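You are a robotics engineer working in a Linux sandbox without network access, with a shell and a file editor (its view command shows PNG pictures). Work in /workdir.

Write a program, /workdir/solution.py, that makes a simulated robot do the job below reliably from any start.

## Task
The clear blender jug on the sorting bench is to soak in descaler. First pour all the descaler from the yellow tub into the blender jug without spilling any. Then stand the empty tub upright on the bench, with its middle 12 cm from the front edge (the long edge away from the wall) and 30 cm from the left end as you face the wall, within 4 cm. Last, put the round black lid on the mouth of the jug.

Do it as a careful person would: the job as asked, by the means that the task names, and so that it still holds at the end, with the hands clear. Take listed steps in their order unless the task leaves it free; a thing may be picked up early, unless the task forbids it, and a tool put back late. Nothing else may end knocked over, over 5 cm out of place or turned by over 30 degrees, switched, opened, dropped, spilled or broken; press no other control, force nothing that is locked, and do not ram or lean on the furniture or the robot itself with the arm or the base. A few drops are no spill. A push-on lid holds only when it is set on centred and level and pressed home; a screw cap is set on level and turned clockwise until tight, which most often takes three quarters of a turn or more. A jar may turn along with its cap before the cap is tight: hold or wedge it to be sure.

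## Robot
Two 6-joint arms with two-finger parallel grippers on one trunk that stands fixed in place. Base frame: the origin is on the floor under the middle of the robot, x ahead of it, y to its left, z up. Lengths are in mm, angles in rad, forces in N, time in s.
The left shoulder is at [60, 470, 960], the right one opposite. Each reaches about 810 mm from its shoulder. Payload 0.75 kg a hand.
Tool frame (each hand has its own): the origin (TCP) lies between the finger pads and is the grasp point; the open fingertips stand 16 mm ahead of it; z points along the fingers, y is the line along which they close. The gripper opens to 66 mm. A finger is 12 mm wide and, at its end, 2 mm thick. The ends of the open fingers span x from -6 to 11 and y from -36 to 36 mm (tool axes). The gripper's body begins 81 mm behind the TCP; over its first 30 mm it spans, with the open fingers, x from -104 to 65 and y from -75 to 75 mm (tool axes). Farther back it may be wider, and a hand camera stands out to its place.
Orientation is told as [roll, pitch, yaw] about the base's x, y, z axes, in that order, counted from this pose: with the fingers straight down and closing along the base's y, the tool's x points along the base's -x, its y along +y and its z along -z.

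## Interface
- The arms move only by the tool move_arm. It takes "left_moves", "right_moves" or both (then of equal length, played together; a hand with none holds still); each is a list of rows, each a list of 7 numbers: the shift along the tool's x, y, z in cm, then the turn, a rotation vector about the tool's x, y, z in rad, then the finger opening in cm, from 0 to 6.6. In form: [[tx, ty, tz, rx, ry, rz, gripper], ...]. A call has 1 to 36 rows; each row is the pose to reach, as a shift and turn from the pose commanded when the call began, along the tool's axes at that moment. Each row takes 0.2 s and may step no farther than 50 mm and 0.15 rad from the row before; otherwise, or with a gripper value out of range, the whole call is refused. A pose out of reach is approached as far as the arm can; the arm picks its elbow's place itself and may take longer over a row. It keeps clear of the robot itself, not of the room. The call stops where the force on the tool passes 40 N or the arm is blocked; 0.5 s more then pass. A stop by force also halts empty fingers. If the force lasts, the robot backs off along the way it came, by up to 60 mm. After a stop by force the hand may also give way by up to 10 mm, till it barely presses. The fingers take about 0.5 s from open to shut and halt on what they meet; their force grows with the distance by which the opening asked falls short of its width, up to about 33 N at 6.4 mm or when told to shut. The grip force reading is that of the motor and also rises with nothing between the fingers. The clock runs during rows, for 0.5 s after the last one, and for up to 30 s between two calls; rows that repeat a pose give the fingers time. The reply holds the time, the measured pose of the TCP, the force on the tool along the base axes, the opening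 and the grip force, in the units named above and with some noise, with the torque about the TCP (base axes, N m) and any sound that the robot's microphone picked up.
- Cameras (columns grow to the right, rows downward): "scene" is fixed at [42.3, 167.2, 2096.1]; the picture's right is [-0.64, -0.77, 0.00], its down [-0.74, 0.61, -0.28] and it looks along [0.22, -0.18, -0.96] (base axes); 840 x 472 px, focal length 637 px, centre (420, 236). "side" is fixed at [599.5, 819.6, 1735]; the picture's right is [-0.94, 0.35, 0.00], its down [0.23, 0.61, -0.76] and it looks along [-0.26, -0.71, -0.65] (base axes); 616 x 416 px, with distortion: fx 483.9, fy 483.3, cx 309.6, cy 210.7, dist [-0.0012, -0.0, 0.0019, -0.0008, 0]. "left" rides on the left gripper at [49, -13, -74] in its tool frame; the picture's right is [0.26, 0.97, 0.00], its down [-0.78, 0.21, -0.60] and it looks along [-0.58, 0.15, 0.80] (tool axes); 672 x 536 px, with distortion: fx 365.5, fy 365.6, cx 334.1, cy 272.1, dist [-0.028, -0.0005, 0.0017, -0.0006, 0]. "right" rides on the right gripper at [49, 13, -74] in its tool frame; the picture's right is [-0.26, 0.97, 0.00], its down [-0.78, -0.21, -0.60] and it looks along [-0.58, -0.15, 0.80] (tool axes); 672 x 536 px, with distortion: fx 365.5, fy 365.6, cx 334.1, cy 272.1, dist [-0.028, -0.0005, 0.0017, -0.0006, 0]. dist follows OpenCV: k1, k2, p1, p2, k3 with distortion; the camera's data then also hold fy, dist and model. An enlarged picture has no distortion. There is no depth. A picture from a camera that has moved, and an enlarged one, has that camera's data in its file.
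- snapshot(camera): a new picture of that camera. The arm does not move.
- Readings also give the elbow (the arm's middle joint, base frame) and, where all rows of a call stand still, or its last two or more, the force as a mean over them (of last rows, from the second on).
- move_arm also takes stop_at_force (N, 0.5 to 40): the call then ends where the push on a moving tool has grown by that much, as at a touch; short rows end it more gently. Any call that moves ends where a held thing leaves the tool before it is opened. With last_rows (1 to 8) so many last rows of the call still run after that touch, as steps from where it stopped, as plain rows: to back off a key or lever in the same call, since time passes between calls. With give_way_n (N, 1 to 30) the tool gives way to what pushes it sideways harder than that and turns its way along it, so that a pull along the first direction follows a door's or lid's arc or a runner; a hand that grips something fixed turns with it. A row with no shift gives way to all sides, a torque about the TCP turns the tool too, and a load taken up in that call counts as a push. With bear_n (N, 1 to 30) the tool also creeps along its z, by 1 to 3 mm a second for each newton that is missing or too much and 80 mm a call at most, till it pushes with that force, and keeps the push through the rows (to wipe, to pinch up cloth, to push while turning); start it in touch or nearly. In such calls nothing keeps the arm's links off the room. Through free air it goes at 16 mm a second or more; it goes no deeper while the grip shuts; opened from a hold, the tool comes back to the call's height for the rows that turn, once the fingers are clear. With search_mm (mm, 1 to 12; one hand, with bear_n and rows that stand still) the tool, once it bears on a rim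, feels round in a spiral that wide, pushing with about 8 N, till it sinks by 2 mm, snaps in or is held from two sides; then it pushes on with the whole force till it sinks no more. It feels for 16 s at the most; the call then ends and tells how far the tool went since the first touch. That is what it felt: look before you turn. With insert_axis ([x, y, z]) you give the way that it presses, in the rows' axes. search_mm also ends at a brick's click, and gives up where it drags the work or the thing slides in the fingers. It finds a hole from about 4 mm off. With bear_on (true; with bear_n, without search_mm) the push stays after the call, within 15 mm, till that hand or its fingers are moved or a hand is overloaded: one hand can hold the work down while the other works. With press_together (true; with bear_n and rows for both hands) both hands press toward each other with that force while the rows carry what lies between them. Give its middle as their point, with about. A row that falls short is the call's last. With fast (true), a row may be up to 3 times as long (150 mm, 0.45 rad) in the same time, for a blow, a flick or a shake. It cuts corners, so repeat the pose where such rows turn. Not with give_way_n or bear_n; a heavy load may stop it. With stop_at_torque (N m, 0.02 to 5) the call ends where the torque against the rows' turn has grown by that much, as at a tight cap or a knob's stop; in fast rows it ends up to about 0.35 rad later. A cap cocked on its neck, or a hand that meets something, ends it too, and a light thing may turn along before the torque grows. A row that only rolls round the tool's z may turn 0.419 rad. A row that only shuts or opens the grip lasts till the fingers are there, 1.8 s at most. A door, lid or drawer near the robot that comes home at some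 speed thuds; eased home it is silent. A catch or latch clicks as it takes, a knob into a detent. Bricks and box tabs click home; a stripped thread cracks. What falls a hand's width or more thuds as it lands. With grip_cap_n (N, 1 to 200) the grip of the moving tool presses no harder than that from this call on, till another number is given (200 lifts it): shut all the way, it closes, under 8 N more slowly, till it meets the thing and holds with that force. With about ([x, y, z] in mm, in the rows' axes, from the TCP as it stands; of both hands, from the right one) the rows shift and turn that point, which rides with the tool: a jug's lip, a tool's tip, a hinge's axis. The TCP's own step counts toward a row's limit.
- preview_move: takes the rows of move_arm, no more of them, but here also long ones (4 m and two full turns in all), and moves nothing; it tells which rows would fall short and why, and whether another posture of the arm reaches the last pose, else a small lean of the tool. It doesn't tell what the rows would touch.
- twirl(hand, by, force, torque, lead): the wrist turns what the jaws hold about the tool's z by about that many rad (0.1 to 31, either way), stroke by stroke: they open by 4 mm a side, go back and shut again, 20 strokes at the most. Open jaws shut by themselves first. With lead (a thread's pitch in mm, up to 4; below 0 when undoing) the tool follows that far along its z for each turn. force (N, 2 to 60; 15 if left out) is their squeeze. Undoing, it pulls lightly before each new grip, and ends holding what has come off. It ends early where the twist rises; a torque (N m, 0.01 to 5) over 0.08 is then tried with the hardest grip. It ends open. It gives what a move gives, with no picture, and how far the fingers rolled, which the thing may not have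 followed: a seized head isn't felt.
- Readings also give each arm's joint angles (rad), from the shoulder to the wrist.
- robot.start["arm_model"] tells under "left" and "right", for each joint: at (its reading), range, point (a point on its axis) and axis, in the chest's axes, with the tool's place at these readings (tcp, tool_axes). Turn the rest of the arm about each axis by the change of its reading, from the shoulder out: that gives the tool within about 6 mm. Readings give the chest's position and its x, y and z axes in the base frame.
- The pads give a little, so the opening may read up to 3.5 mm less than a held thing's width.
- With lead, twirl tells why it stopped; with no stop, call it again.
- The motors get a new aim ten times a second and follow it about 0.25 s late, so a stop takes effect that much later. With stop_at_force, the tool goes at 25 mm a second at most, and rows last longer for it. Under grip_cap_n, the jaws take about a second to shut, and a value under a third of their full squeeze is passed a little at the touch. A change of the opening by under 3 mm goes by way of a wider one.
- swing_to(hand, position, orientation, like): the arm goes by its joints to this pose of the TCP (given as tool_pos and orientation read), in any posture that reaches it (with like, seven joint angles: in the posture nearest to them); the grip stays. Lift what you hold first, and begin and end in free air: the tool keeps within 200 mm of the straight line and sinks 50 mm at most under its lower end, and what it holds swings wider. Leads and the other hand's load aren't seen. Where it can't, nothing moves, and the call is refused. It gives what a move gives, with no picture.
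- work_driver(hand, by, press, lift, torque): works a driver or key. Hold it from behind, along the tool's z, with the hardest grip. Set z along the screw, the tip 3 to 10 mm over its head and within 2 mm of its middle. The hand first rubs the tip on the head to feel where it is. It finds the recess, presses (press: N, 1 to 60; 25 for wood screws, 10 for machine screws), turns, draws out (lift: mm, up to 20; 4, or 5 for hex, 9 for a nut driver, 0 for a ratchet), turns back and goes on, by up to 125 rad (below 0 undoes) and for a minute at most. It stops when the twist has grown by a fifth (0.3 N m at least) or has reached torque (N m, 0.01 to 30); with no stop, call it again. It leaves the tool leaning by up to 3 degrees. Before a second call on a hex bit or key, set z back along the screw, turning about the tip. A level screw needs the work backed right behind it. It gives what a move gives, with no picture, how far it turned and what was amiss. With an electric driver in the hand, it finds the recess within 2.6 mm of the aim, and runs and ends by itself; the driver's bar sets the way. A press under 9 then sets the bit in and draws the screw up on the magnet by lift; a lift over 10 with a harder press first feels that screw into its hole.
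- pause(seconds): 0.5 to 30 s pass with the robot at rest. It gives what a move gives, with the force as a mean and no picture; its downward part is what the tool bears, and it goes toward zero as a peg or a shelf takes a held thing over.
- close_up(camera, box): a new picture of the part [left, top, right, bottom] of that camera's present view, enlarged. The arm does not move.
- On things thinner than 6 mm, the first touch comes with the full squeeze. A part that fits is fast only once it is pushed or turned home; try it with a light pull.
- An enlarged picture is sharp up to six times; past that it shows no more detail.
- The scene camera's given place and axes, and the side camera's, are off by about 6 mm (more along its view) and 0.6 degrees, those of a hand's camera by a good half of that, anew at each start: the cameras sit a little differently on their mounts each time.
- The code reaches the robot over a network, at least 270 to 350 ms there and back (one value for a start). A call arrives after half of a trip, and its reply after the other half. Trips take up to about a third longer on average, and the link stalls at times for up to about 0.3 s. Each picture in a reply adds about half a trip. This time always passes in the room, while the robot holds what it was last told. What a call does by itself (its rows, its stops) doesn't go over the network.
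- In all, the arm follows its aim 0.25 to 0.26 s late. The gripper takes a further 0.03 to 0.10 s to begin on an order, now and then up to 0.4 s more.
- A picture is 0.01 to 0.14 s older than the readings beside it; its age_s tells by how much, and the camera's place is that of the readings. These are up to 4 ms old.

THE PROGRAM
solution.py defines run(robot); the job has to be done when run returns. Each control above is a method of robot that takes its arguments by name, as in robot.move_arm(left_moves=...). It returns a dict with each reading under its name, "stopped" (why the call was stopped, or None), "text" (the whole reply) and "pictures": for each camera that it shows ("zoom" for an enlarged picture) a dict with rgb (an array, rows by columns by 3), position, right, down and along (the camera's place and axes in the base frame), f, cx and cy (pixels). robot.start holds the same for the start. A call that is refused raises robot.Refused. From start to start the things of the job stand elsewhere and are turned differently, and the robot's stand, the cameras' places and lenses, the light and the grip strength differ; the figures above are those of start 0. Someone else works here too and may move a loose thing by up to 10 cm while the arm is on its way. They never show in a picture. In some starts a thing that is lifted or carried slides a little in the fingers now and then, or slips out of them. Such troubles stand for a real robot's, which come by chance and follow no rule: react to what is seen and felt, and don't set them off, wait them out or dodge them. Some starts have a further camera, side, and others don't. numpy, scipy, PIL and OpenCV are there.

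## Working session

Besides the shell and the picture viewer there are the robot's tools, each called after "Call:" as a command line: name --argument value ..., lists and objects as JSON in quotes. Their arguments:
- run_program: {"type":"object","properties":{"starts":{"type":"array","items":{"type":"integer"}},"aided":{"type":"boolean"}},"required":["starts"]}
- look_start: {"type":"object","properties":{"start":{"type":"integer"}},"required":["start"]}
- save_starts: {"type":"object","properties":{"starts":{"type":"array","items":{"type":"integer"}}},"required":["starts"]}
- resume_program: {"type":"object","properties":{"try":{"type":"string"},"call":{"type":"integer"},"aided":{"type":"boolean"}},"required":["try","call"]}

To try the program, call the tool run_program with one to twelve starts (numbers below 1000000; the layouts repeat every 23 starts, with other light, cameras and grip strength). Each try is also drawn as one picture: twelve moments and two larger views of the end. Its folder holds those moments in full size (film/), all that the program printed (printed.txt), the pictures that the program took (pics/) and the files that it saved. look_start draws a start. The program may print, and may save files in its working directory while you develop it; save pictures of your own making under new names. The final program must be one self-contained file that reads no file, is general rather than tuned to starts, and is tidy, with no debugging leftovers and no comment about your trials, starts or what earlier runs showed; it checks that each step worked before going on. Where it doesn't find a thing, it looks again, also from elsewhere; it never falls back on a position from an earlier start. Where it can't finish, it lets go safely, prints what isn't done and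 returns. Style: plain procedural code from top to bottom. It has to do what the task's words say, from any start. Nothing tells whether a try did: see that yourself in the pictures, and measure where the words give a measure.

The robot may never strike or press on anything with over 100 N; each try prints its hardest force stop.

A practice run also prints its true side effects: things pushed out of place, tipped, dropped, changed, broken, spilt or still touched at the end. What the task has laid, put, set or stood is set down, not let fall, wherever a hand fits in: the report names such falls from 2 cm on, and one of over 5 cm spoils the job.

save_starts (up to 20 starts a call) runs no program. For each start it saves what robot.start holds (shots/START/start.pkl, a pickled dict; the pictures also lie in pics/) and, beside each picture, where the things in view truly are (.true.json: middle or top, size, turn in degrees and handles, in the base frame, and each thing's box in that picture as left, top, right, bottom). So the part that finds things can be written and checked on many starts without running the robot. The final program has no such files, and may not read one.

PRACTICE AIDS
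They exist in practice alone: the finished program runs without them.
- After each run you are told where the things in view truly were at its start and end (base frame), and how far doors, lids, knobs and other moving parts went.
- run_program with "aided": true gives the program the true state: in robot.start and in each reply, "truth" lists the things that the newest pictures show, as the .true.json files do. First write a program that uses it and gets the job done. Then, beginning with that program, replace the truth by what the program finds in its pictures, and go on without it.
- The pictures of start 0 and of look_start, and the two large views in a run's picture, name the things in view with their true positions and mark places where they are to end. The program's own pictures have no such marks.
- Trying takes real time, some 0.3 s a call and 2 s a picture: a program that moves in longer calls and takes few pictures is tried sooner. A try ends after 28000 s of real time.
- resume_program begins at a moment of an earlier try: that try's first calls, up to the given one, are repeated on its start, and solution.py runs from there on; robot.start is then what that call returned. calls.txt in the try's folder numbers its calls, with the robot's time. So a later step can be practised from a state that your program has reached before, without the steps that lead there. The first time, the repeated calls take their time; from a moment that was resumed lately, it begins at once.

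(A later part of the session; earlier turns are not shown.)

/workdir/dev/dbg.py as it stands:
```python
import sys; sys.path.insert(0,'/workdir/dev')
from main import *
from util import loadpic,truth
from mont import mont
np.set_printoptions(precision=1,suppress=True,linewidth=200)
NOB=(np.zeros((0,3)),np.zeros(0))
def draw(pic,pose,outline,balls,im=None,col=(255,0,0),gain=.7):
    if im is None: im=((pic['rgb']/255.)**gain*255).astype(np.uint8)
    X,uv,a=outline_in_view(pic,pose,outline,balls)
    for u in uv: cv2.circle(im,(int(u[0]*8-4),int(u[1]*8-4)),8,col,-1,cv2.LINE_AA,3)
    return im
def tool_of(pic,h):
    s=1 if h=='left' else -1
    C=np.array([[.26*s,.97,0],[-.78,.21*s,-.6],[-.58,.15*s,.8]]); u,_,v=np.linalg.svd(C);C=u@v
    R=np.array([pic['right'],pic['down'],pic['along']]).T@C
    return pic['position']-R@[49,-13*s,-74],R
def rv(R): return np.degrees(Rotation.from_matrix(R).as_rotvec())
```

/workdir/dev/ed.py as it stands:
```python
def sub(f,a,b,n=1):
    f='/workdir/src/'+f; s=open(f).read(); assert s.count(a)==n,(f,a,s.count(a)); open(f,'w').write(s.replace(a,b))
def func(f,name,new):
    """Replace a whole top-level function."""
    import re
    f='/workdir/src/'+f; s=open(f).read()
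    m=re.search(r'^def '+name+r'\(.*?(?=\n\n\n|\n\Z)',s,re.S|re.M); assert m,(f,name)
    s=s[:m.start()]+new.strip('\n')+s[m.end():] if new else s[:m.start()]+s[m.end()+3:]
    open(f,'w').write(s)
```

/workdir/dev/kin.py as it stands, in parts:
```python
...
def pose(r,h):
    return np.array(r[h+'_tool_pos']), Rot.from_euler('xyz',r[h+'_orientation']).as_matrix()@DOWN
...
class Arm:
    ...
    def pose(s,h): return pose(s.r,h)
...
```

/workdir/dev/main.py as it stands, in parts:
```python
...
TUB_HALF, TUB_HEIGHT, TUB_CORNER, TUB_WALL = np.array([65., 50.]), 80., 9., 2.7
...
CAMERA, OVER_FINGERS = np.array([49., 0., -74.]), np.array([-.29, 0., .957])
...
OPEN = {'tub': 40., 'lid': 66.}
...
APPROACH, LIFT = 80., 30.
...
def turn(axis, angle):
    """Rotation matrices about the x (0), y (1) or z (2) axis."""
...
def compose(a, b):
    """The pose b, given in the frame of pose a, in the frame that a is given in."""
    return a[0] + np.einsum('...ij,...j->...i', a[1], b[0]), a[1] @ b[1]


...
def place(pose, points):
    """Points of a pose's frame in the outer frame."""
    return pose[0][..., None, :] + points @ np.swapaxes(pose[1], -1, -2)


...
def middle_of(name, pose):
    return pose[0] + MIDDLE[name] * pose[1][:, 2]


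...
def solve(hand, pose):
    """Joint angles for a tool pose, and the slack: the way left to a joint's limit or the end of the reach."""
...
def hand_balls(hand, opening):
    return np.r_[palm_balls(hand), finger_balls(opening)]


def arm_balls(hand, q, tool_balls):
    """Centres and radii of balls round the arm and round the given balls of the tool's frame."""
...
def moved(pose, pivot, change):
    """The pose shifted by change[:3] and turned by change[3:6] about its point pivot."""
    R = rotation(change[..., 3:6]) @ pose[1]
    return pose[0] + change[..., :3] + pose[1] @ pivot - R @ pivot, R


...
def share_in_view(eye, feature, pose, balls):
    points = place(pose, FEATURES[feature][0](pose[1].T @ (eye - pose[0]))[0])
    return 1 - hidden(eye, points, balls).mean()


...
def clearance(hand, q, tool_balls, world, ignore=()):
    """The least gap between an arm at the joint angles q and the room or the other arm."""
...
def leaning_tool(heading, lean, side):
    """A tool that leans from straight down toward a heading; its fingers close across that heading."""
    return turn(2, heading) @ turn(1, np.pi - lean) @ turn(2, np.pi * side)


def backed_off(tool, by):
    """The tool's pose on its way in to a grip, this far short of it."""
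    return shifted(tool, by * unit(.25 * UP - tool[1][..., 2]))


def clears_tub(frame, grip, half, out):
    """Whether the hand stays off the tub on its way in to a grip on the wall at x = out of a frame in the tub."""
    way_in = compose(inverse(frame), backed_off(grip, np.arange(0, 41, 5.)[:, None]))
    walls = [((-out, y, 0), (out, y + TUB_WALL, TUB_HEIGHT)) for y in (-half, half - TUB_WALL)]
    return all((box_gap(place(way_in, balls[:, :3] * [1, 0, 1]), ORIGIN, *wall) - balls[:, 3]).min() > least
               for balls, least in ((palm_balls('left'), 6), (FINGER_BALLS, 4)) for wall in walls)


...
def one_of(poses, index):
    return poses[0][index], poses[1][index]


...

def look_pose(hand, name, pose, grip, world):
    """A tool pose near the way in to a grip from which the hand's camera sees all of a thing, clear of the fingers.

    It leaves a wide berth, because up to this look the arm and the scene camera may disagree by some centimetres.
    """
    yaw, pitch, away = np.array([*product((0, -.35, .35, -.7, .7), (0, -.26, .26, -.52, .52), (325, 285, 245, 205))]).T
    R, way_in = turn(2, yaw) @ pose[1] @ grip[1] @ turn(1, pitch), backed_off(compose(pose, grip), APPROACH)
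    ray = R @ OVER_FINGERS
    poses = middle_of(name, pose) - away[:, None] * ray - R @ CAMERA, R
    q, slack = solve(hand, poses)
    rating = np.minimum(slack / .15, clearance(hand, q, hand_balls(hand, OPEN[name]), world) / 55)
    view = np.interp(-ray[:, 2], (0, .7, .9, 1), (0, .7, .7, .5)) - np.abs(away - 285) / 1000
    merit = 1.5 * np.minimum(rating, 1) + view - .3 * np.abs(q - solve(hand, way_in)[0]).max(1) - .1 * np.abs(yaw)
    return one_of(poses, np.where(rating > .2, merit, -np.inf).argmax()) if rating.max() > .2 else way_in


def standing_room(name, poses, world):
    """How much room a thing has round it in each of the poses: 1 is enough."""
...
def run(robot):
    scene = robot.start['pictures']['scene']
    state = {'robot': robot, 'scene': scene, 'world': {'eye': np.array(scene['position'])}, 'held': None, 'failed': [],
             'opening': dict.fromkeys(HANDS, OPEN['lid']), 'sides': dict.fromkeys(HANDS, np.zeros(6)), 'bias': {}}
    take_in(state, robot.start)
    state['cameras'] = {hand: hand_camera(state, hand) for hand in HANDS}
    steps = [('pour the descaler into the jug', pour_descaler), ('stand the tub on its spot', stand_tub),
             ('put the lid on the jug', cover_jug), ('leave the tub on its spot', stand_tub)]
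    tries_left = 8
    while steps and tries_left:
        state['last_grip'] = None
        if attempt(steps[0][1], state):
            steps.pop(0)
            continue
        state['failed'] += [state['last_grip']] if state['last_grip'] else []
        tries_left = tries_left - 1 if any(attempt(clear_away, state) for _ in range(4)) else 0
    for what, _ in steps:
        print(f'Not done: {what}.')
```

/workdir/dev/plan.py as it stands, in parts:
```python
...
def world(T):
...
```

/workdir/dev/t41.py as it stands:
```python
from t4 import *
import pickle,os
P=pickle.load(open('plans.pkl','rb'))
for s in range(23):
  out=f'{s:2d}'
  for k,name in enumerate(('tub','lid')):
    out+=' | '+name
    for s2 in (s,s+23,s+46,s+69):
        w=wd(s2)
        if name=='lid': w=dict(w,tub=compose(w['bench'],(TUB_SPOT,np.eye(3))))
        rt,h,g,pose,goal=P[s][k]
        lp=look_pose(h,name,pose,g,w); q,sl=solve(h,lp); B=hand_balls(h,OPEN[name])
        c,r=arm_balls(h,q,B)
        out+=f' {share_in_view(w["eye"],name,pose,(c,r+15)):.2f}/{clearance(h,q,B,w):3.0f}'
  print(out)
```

```bash
cd /workdir/dev; python3 - <<'E'
from ed import *
func('c_plan.py','look_pose','''def look_pose(hand, name, pose, grip, world):
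    """A tool pose near the way in to a grip from which the hand's camera and the scene camera both see a thing.

    It leaves a wide berth, because up to this look the arm and the scene camera may disagree by some centimetres.
    """
    yaw, pitch, away = np.array([*product((0, -.35, .35, -.7, .7), (0, -.26, .26, -.52, .52), (325, 285, 245, 205))]).T
    R, way_in = turn(2, yaw) @ pose[1] @ grip[1] @ turn(1, pitch), backed_off(compose(pose, grip), APPROACH)
    ray, balls = R @ OVER_FINGERS, hand_balls(hand, OPEN[name])
    poses = middle_of(name, pose) - away[:, None] * ray - R @ CAMERA, R
    q, slack = solve(hand, poses)
    rating = np.minimum(slack / .15, clearance(hand, q, balls, world) / 55)
    centres, radii = arm_balls(hand, q, balls)
    shown = np.minimum([share_in_view(world['eye'], name, pose, (arm, radii + 15)) for arm in centres], .5)
    view = np.interp(-ray[:, 2], (0, .7, .9, 1), (0, .7, .7, .5)) + shown - np.abs(away - 285) / 1000
    merit = 1.5 * np.minimum(rating, 1) + view - .3 * np.abs(q - solve(hand, way_in)[0]).max(1) - .1 * np.abs(yaw)
    return one_of(poses, np.where(rating > .2, merit, -np.inf).argmax()) if rating.max() > .2 else way_in
''')
sub('f_job.py',"""    steps = [('pour the descaler into the jug', pour_descaler), ('stand the tub on its spot', stand_tub),
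             ('put the lid on the jug', cover_jug), ('leave the tub on its spot', stand_tub)]
""","""    standing = 'stand the tub on its spot', stand_tub  # It comes again at the end, in case the tub has been moved.
    steps = [('pour the descaler into the jug', pour_descaler), standing, ('put the lid on the jug', cover_jug), standing]
""")
sub('f_job.py',"    for what, _ in steps:\n","    for what in dict(steps):\n")
E
cd ..; python3 dev/build.py; cd dev; time timeout 570 python3 t41.py; awk 'length>120' main.py
```

```text
cone_outline unused {'eye'}
long 1626     steps = [('pour the descaler into the jug', pour_descale
 0 | tub 0.60/ 75 1.00/ 75 1.00/ 75 1.00/ 75 | lid 0.92/ 88 0.90/ 88 0.69/ 88 0.77/ 88
 1 | tub 0.94/ 66 1.00/ 66 1.00/ 66 1.00/ 66 | lid 1.00/ 59 1.00/ 59 1.00/ 59 1.00/ 59
 2 | tub 1.00/ 99 1.00/ 99 1.00/ 99 1.00/ 99 | lid 0.67/ 60 0.72/ 60 0.74/ 60 0.70/ 60
 3 | tub 1.00/ 77 1.00/ 77 1.00/ 77 1.00/ 77 | lid 0.91/ 67 0.87/ 67 0.77/ 67 1.00/ 67
 4 | tub 0.59/ 63 0.77/ 63 0.69/ 63 1.00/ 63 | lid 1.00/ 58 0.73/ 58 1.00/ 58 1.00/ 58
 5 | tub 0.64/ 56 0.80/ 56 1.00/ 56 0.87/ 56 | lid 0.64/ 63 0.68/ 63 1.00/ 63 0.72/ 63
 6 | tub 0.53/ 95 0.57/ 93 0.56/ 95 0.78/ 95 | lid 0.91/ 55 1.00/ 55 1.00/ 55 1.00/ 55
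 7 | tub 0.50/ 63 0.73/ 77 0.65/ 68 0.66/ 63 | lid 1.00/ 71 0.82/ 71 0.74/ 71 0.52/ 71
 8 | tub 0.82/ 67 1.00/ 67 1.00/ 67 1.00/ 67 | lid 1.00/ 55 0.87/ 55 1.00/ 55 1.00/ 55
 9 | tub 1.00/ 70 0.63/ 70 1.00/ 70 0.75/ 70 | lid 0.56/ 68 0.53/ 59 0.77/ 68 0.64/ 68
10 | tub 0.99/ 56 0.77/ 56 1.00/ 56 0.85/ 56 | lid 1.00/ 80 0.84/ 80 1.00/ 80 0.68/ 80
11 | tub 1.00/ 74 1.00/ 74 1.00/ 74 1.00/ 74 | lid 0.71/ 67 0.66/ 67 0.80/ 67 0.94/ 67
12 | tub 0.88/ 67 0.93/ 67 0.55/ 67 0.85/ 67 | lid 1.00/ 74 1.00/ 74 0.76/ 74 1.00/ 74
13 | tub 1.00/ 64 0.70/ 64 1.00/ 64 1.00/ 64 | lid 1.00/ 64 0.85/ 64 1.00/ 64 1.00/ 64
14 | tub 1.00/ 57 0.78/ 57 0.72/ 57 0.84/ 57 | lid 1.00/ 76 1.00/ 76 1.00/ 76 1.00/ 76
15 | tub 0.88/ 54 0.73/ 54 0.90/ 54 1.00/ 54 | lid 0.76/ 53 0.91/ 53 1.00/ 53 1.00/ 53
16 | tub 0.81/ 75 0.95/ 75 1.00/ 75 0.57/ 75 | lid 0.81/ 50 1.00/ 50 1.00/ 50 0.79/ 50
17 | tub 0.69/ 58 0.76/ 58 0.70/ 74 0.76/ 58 | lid 0.72/ 59 1.00/ 59 0.71/ 59 0.55/ 59
18 | tub 0.74/ 73 0.64/ 59 0.63/ 73 0.91/ 59 | lid 0.74/ 60 0.77/ 60 0.72/ 60 0.50/ 60
19 | tub 1.00/ 60 1.00/ 60 1.00/ 60 1.00/ 60 | lid 0.59/ 79 0.71/ 51 0.59/ 51 0.66/ 51
20 | tub 0.90/111 0.79/111 0.54/111 0.58/ 72 | lid 1.00/ 62 0.55/ 91 0.71/ 62 0.60/ 62
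21 | tub 0.51/104 0.53/104 0.64/100 0.61/100 | lid 0.89/ 58 1.00/ 58 1.00/ 58 1.00/ 58
22 | tub 0.51/ 58 0.66/ 58 0.74/ 58 0.59/ 70 | lid 0.93/ 83 0.79/ 83 1.00/ 83 1.00/ 83
    steps = [('pour the descaler into the jug', pour_descaler), standing, ('put the lid on the jug', cover_jug), standing]
real	0m48.936s
user	0m48.343s
sys	0m0.780s
```

```bash
cd /workdir; python3 - <<'E'
import sys; sys.path.insert(0,'dev')
from ed import *
sub('f_job.py',"""    steps = [('pour the descaler into the jug', pour_descaler), standing, ('put the lid on the jug', cover_jug), standing]
""","""    steps = [('pour the descaler into the jug', pour_descaler), standing,
             ('put the lid on the jug', cover_jug), standing]
""")
E
python3 dev/build.py; grep -l 'left the tool\|slipped' runs/*/printed.txt; ls -d runs/*/ | wc -l; for f in $(grep -l 'left the tool' runs/*/log.txt); do echo == $f; grep -B14 -m1 'left the tool' $f | grep -v '^ fit.*scene' | cut -c1-190; grep -m1 '^choose' $f; done
```

```text
cone_outline unused {'eye'}
runs/018_start2/printed.txt
runs/018_start3/printed.txt
runs/039_start50/printed.txt
runs/043_start106/printed.txt
107
== runs/018_start2/log.txt
   #126 right n3 t303.4 [ 427.6   18.7 1124.9] miss [-2.3  0.9 -2.5] 0.6 F [ 2.5  3.  -8.4] w 49.2 32.9 
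   #127 right n3 t304.9 [ 428.6   18.2 1126. ] miss [-1.3  0.4 -1.4] 0.3 F [ 4.2  6.6 -3.5] w 49.2 32.9 
align_scene True: held lid [ 431.9   21.5 1091.1] tilt 0.2 TRUE [ 434.   19. 1089.] yaw -177.0 tilt 0 bias [-1.8  0.6  1.4] shift [-2.3  6.9  0. ]
== seat_lid #128
== lower #128
   #129 right n1 t306.8 [ 428.7   18.1 1127.6] miss [ 0.1 -0.1  4.1] 0.3 F [ 9.8 16.5  3.6] w 49.2 32.1 
   #130 right n1 t307.8 [ 429.2   18.6 1127.6] miss [0.5 0.5 2.5] 0.3 F [14.7 21.4  7.6] w 49.2 32.3 
   #131 right n1 t308.8 [ 429.5   19.  1125.7] miss [0.3 0.4 0.6] 0.1 F [14.9 20.1  8.1] w 49.2 32.6 
   #132 right n1 t309.8 [ 429.4   18.8 1120.4] miss [-0.1 -0.2 -2.8] 0.2 F [14.7 22.4  7.7] w 49.2 33.3 
   #133 right n1 t310.8 [ 429.8   18.7 1119. ] miss [ 0.4 -0.1  1.1] 0.1 F [15.7 21.2  8.3] w 49.2 32.0 
   #134 right n1 t311.8 [ 429.9   19.1 1117.4] miss [0.1 0.4 0.9] 0.0 F [14.6 20.3  7.7] w 49.2 32.2 
   #135 right n1 t312.8 [ 430.4   19.1 1117.3] miss [0.5 0.  2.4] 0.2 F [13.4 20.   8.1] w 49.2 32.9 
lowered True: held lid [ 434.    22.8 1082.4] tilt 0.6 TRUE [ 436.   20. 1080.] yaw -177.0 tilt 1 bias [-1.8  0.6  1.4] shift [-2.3  6.9  0. ]
   #137 right n6 t315.4 [ 428.9   16.4 1140.5] miss [-1.5 -2.7 -6.8] 0.2 F [ 8.  10.6  8.4] w 0.0 23.2 stopped in row 6 (right hand): the held thing left the tool; the commanded pose is now 
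choose tub 48 (0.51, 'right', array([ 8. , 48.6, 68. ]), 'lean 55', 'up', array([ 364. ,   88.1, 1104.2]))
== runs/018_start3/log.txt
   #153 left n4 t313.8 [713.7 191.7 903.8] miss [ 0.8 -0.6  0.3] 0.3 F [-18.   10.7   2.1] w 50.8 30.0 
 fit #154 lid hand q 0.75 n 119 d [-0.7  0.6  0.7] [-0.1 -0.   0.4] at [18.8  0.4 21.4] tilt 125.0 TRUE [715. 197. 880.] yaw -158.0 tilt 0
 fit #154 lid hand q 0.58 n 124 d [0.2 0.2 4.6] [ 1.2 -0.4 -1.6] at [19.8  0.  25.4] tilt 125.4 TRUE [715. 197. 880.] yaw -158.0 tilt 0
check_hold True: held lid [720.4 191.  876.1] tilt 0.4 TRUE [715. 197. 880.] yaw -158.0 tilt 0 bias [ 4.8 -1.2 -4.7] shift [15.3  0.6  0. ]
   #155 left n6 t317.3 [711.5 193.3 904.9] miss [ -2.2   1.6 -28.9] 2.3 F [ 3.7 -3.  -5.8] w 50.8 30.4 
   #156 left n6 t319.4 [713.3 193.1 925.2] miss [-0.4  1.4 -8.6] 0.8 F [ 3.2 -2.3 -9.1] w 50.8 29.8 
   #157 left n3 t321.1 [714.1 192.4 934. ] miss [0.4 0.7 0.2] 0.3 F [ 3.  -1.6 -8.4] w 51.7 0.8 
 fit #158 lid hand q 0.24 n 106 d [-3.1 -0.1 -1.4] [ 0.   0.5 -0. ] at [15.8  0.3 20. ] tilt 124.5 TRUE [716. 198. 880.] yaw -158.0 tilt 0
 fit #158 lid hand q 0.32 n 112 d [-1.2 -0.6 -5.6] [ 0.1  5.  -0.1] at [17.7 -0.2 15.8] tilt 120.1 TRUE [716. 198. 880.] yaw -158.0 tilt 0
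check_hold False: held lid [720.8 191.7 906.3] tilt 0.4 TRUE [716. 198. 880.] yaw -158.0 tilt 0 bias [ 4.8 -1.2 -4.7] shift [15.3  0.6  0. ]
align_scene True: held lid [720.8 191.7 906.3] tilt 0.4 TRUE [716. 198. 879.] yaw -158.0 tilt 0 bias [ 4.8 -1.2 -4.7] shift [23.2  0.8  0. ]
== aim_lid #159
== carry #159
   #160 left n3 t324.3 [714.3 192.2 940.6] miss [ 0.2 -0.2  0.6] 0.6 F [-15.5   9.9  -2.1] w 0.0 18.0 stopped in row 1 (left hand): the held thing left the tool; the commanded pose is now th
choose tub 54 (0.51, 'right', array([ 63.6, -16. ,  68. ]), 'lean 49', 'dn', array([ 287.5,  123. , 1101.5]))
== runs/039_start50/log.txt
   #17 left n3 t44.1 [ 250.  -136.7  923.4] miss [ 1.2  0.1 -0.1] 0.4 F [-2.9 18.2  1.1] w 40.1 0.1 
   #18 left n4 t45.9 [ 250.2 -137.6  923.4] miss [ 0.2 -0.9  0. ] 0.1 F [-3.9 16.5  1.4] w 2.7 27.7 
 fit #19 tub hand q 1.00 n 75 d [ 0.1  0.6 -0.7] [-0.3  0.7 -0.3] at [32.3 63.6  4.9] tilt 130.4 TRUE [292. -97. 900.] yaw 33.0 tilt 0
check_hold True: held tub [293.9 -88.2 895.9] tilt 0.7 TRUE [292. -97. 900.] yaw 33.0 tilt 0 bias [0.5 0.4 1.1] shift [ 4.7 16.2  0. ]
   #20 left n6 t48.8 [ 250.  -135.4  937.4] miss [ -0.2   2.2 -16. ] 2.0 F [  1.8  -0.4 -13.1] w 2.7 28.1 
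   #21 left n4 t50.4 [ 249.6 -139.   955.7] miss [-0.6 -1.4  2.3] 1.0 F [ -0.3  -8.  -10.7] w 2.7 27.5 
 fit #22 tub hand q 0.97 n 75 d [ 0.1 -0.4  2. ] [ 0.1  0.9 -0.1] at [32.3 63.2  6.8] tilt 129.5 TRUE [293. -99. 931.] yaw 32.0 tilt 1
check_hold True: held tub [294.4 -91.8 926.6] tilt 1.0 TRUE [293. -99. 931.] yaw 32.0 tilt 1 bias [0.5 0.4 1.1] shift [ 4.7 16.2  0. ]
align_scene True: held tub [294.4 -91.8 926.6] tilt 1.0 TRUE [293. -99. 932.] yaw 32.0 tilt 1 bias [0.5 0.4 1.1] shift [ 8.2 21.6  0. ]
== aim_tub #23
pour rating 1.00 (0, np.float64(-135.0), array([30., 30., 30., 30., 30., 30., 30.]))
== carry #23
   #24 left n3 t70.1 [ 250.1 -136.6  962. ] miss [0.5 2.4 0.3] 0.8 F [  1.   -2.  -11.4] w 2.7 27.8 
   #25 left n19 t77.5 [ 232.3 -125.4 1092. ] miss [ 25.5 -37.8 -74.3] 13.3 F [ 1.5 -2.6  6.3] w 0.0 21.6 stopped in row 12 (left hand): the held thing left the tool; the commanded pose is no
choose tub 50 (1.0, 'left', array([63.6, 16. , 68. ]), 'lean 49', 'dn', array([ 239.7,   96.6, 1128.7]))
```

```bash
cd /workdir/dev; cat > t42.py <<'E'
from t4 import *
for wall in (0,1):
    frame,(out,half)=(np.zeros(3),turn(2,wall*np.pi/2)),np.roll(TUB_HALF,wall)
    for lean in [0,15,25,35,42,49,55]:
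      for side in (0,1):
        s=f'wall {wall} lean {lean:2d} '
        for depth in (12,16,20,24,28):
            tries=[(a,compose(frame,(np.array([out-TUB_WALL/2,a,TUB_HEIGHT-depth]),leaning_tool(np.pi/2,np.radians(lean),side)))) for a in range(0,31,2)]
            ok=[(a,g) for a,g in tries if clears_tub(frame,g,half,out)]
            if depth==12: s+=('up' if tries[0][1][1][2,0]>0 else 'dn')
            s+=f'  d{depth}: '+(f'{ok[0][0]:2d} tip {80-place(ok[0][1],np.array([[0,0,16.],[9,0,16]]))[:,2].min():.0f}' if ok else ' -       ')
        print(s)
E
python3 t42.py; grep -h '^choose tub' ../runs/03[89]*/log.txt | cut -c1-90
```

```text
wall 0 lean  0 dn  d12:  0 tip 28  d16:  0 tip 32  d20:  0 tip 36  d24:  0 tip 40  d28:  0 tip 44
wall 0 lean  0 up  d12:  0 tip 28  d16:  0 tip 32  d20:  0 tip 36  d24:  0 tip 40  d28:  0 tip 44
wall 0 lean 15 dn  d12:  0 tip 30  d16:  0 tip 34  d20:  0 tip 38  d24:  0 tip 42  d28:  0 tip 46
wall 0 lean 15 up  d12:  0 tip 27  d16:  0 tip 31  d20:  0 tip 35  d24:  0 tip 39  d28:  0 tip 43
wall 0 lean 25 dn  d12:  0 tip 30  d16:  0 tip 34  d20:  0 tip 38  d24:  0 tip 42  d28:  2 tip 46
wall 0 lean 25 up  d12:  0 tip 27  d16:  0 tip 31  d20:  0 tip 35  d24:  0 tip 39  d28:  0 tip 43
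wall 0 lean 35 dn  d12:  0 tip 30  d16:  2 tip 34  d20:  8 tip 38  d24: 10 tip 42  d28: 12 tip 46
wall 0 lean 35 up  d12:  0 tip 25  d16:  0 tip 29  d20:  4 tip 33  d24: 10 tip 37  d28: 12 tip 41
wall 0 lean 42 dn  d12:  8 tip 30  d16: 12 tip 34  d20: 16 tip 38  d24: 18 tip 42  d28: 20 tip 46
wall 0 lean 42 up  d12:  0 tip 24  d16: 10 tip 28  d20: 14 tip 32  d24: 18 tip 36  d28: 20 tip 40
wall 0 lean 49 dn  d12: 16 tip 29  d16: 20 tip 33  d20:  -         d24:  -         d28:  -       
wall 0 lean 49 up  d12: 16 tip 22  d16: 20 tip 26  d20: 22 tip 30  d24:  -         d28:  -       
wall 0 lean 55 dn  d12:  -         d16:  -         d20:  -         d24:  -         d28:  -       
wall 0 lean 55 up  d12: 24 tip 21  d16:  -         d20:  -         d24:  -         d28:  -       
wall 1 lean  0 dn  d12:  0 tip 28  d16:  0 tip 32  d20:  0 tip 36  d24:  0 tip 40  d28:  0 tip 44
wall 1 lean  0 up  d12:  0 tip 28  d16:  0 tip 32  d20:  0 tip 36  d24:  0 tip 40  d28:  0 tip 44
wall 1 lean 15 dn  d12:  0 tip 30  d16:  0 tip 34  d20:  0 tip 38  d24:  0 tip 42  d28:  0 tip 46
wall 1 lean 15 up  d12:  0 tip 27  d16:  0 tip 31  d20:  0 tip 35  d24:  0 tip 39  d28:  0 tip 43
wall 1 lean 25 dn  d12:  0 tip 30  d16:  0 tip 34  d20:  0 tip 38  d24:  0 tip 42  d28:  0 tip 46
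wall 1 lean 25 up  d12:  0 tip 27  d16:  0 tip 31  d20:  0 tip 35  d24:  0 tip 39  d28:  0 tip 43
wall 1 lean 35 dn  d12:  0 tip 30  d16:  0 tip 34  d20:  0 tip 38  d24:  0 tip 42  d28:  0 tip 46
wall 1 lean 35 up  d12:  0 tip 25  d16:  0 tip 29  d20:  0 tip 33  d24:  0 tip 37  d28:  0 tip 41
wall 1 lean 42 dn  d12:  0 tip 30  d16:  0 tip 34  d20:  0 tip 38  d24:  2 tip 42  d28:  -       
wall 1 lean 42 up  d12:  0 tip 24  d16:  0 tip 28  d20:  0 tip 32  d24:  2 tip 36  d28:  6 tip 40
wall 1 lean 49 dn  d12:  2 tip 29  d16:  4 tip 33  d20:  8 tip 37  d24:  -         d28:  -       
wall 1 lean 49 up  d12:  2 tip 22  d16:  4 tip 26  d20:  8 tip 30  d24: 20 tip 34  d28:  -       
wall 1 lean 55 dn  d12:  -         d16:  -         d20:  -         d24:  -         d28:  -       
wall 1 lean 55 up  d12:  8 tip 21  d16: 26 tip 25  d20:  -         d24:  -         d28:  -       
choose tub 51 (0.36, 'right', array([ 63.6, -16. ,  68. ]), 'lean 49', 'dn', array([ 288. 
choose tub 0 None
choose tub 66 (0.57, 'right', array([ 8. , 48.6, 68. ]), 'lean 55', 'up', array([ 267.3,  
choose tub 46 (0.91, 'left', array([ 2. , 48.6, 68. ]), 'lean 49', 'dn', array([ 407.3,  2
choose tub 52 (0.5, 'right', array([ 8. , 48.6, 68. ]), 'lean 55', 'up', array([ 334.2,   
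choose tub 8 (0.64, 'right', array([63.6,  0. , 68. ]), 'lean 15', 'dn', array([ 472.9, -2
choose tub 50 (0.37, 'right', array([ 63.6, -16. ,  68. ]), 'lean 49', 'dn', array([ 295.1
choose tub 0 None
choose tub 50 (1.0, 'left', array([63.6, 16. , 68. ]), 'lean 49', 'dn', array([ 239.7,   9
choose tub 60 (0.91, 'left', array([63.6,  8. , 68. ]), 'lean 42', 'dn', array([ 246.6,   
choose tub 60 (0.73, 'left', array([63.6,  8. , 68. ]), 'lean 42', 'dn', array([ 246.6,   
choose tub 60 (0.71, 'left', array([63.6, 16. , 68. ]), 'lean 49', 'up', array([ 240.7,   
choose tub 60 (0.57, 'left', array([63.6, 16. , 68. ]), 'lean 49', 'up', array([ 240.8,   
choose tub 66 (0.62, 'right', array([ 63.6, -16. ,  68. ]), 'lean 49', 'dn', array([ 258.1
choose tub 64 None
choose tub 8 (0.59, 'right', array([ 0. , 48.6, 68. ]), 'lean 0', 'dn', array([ 362.6, -12
choose tub 64 (0.55, 'right', array([63.6, 16. , 68. ]), 'lean 49', 'dn', array([ 454.2,  
choose tub 60 None
choose tub 8 (0.83, 'right', array([ 0. , 48.6, 68. ]), 'lean 0', 'dn', array([ 454.5, -20
choose tub 60 (0.8, 'right', array([ 63.6, -16. ,  68. ]), 'lean 49', 'dn', array([ 285.3,
choose tub 66 (0.79, 'left', array([-8. , 48.6, 68. ]), 'lean 55', 'up', array([ 246.6,   
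choose tub 30 None
choose tub 8 (0.75, 'right', array([63.6,  0. , 68. ]), 'lean 0', 'dn', array([ 362.6, -12
choose tub 30 (0.9, 'left', array([63.6, 16. , 68. ]), 'lean 49', 'dn', array([ 400.6,   -
choose tub 44 (0.44, 'left', array([63.6,  0. , 68. ]), 'lean 25', 'dn', array([ 346.3,   
choose tub 8 (0.95, 'right', array([63.6,  0. , 68. ]), 'lean 15', 'dn', array([332., -22.
choose tub 44 (1.0, 'left', array([63.6,  0. , 68. ]), 'lean 35', 'dn', array([ 337. ,   8
choose tub 58 (0.37, 'right', array([ 63.6, -16. ,  68. ]), 'lean 49', 'up', array([ 258. 
choose tub 8 (0.63, 'right', array([ 0. , 48.6, 68. ]), 'lean 15', 'dn', array([ 366., -13
choose tub 52 (0.6, 'left', array([-8. , 48.6, 68. ]), 'lean 55', 'up', array([ 278.4,   5
choose tub 50 (0.27, 'left', array([ 63.6, -16. ,  68. ]), 'lean 49', 'dn', array([ 354.2,
choose tub 8 (0.9, 'right', array([ 0. , 48.6, 68. ]), 'lean 0', 'dn', array([312.5, -96.5
choose tub 50 (0.96, 'left', array([-2. , 48.6, 68. ]), 'lean 49', 'dn', array([ 200.4,  1
```

```bash
cd /workdir; python3 dev/build.py; cp dev/main.py solution.py; cp solution.py dev/solution_045.py
```

```text
cone_outline unused {'eye'}
```

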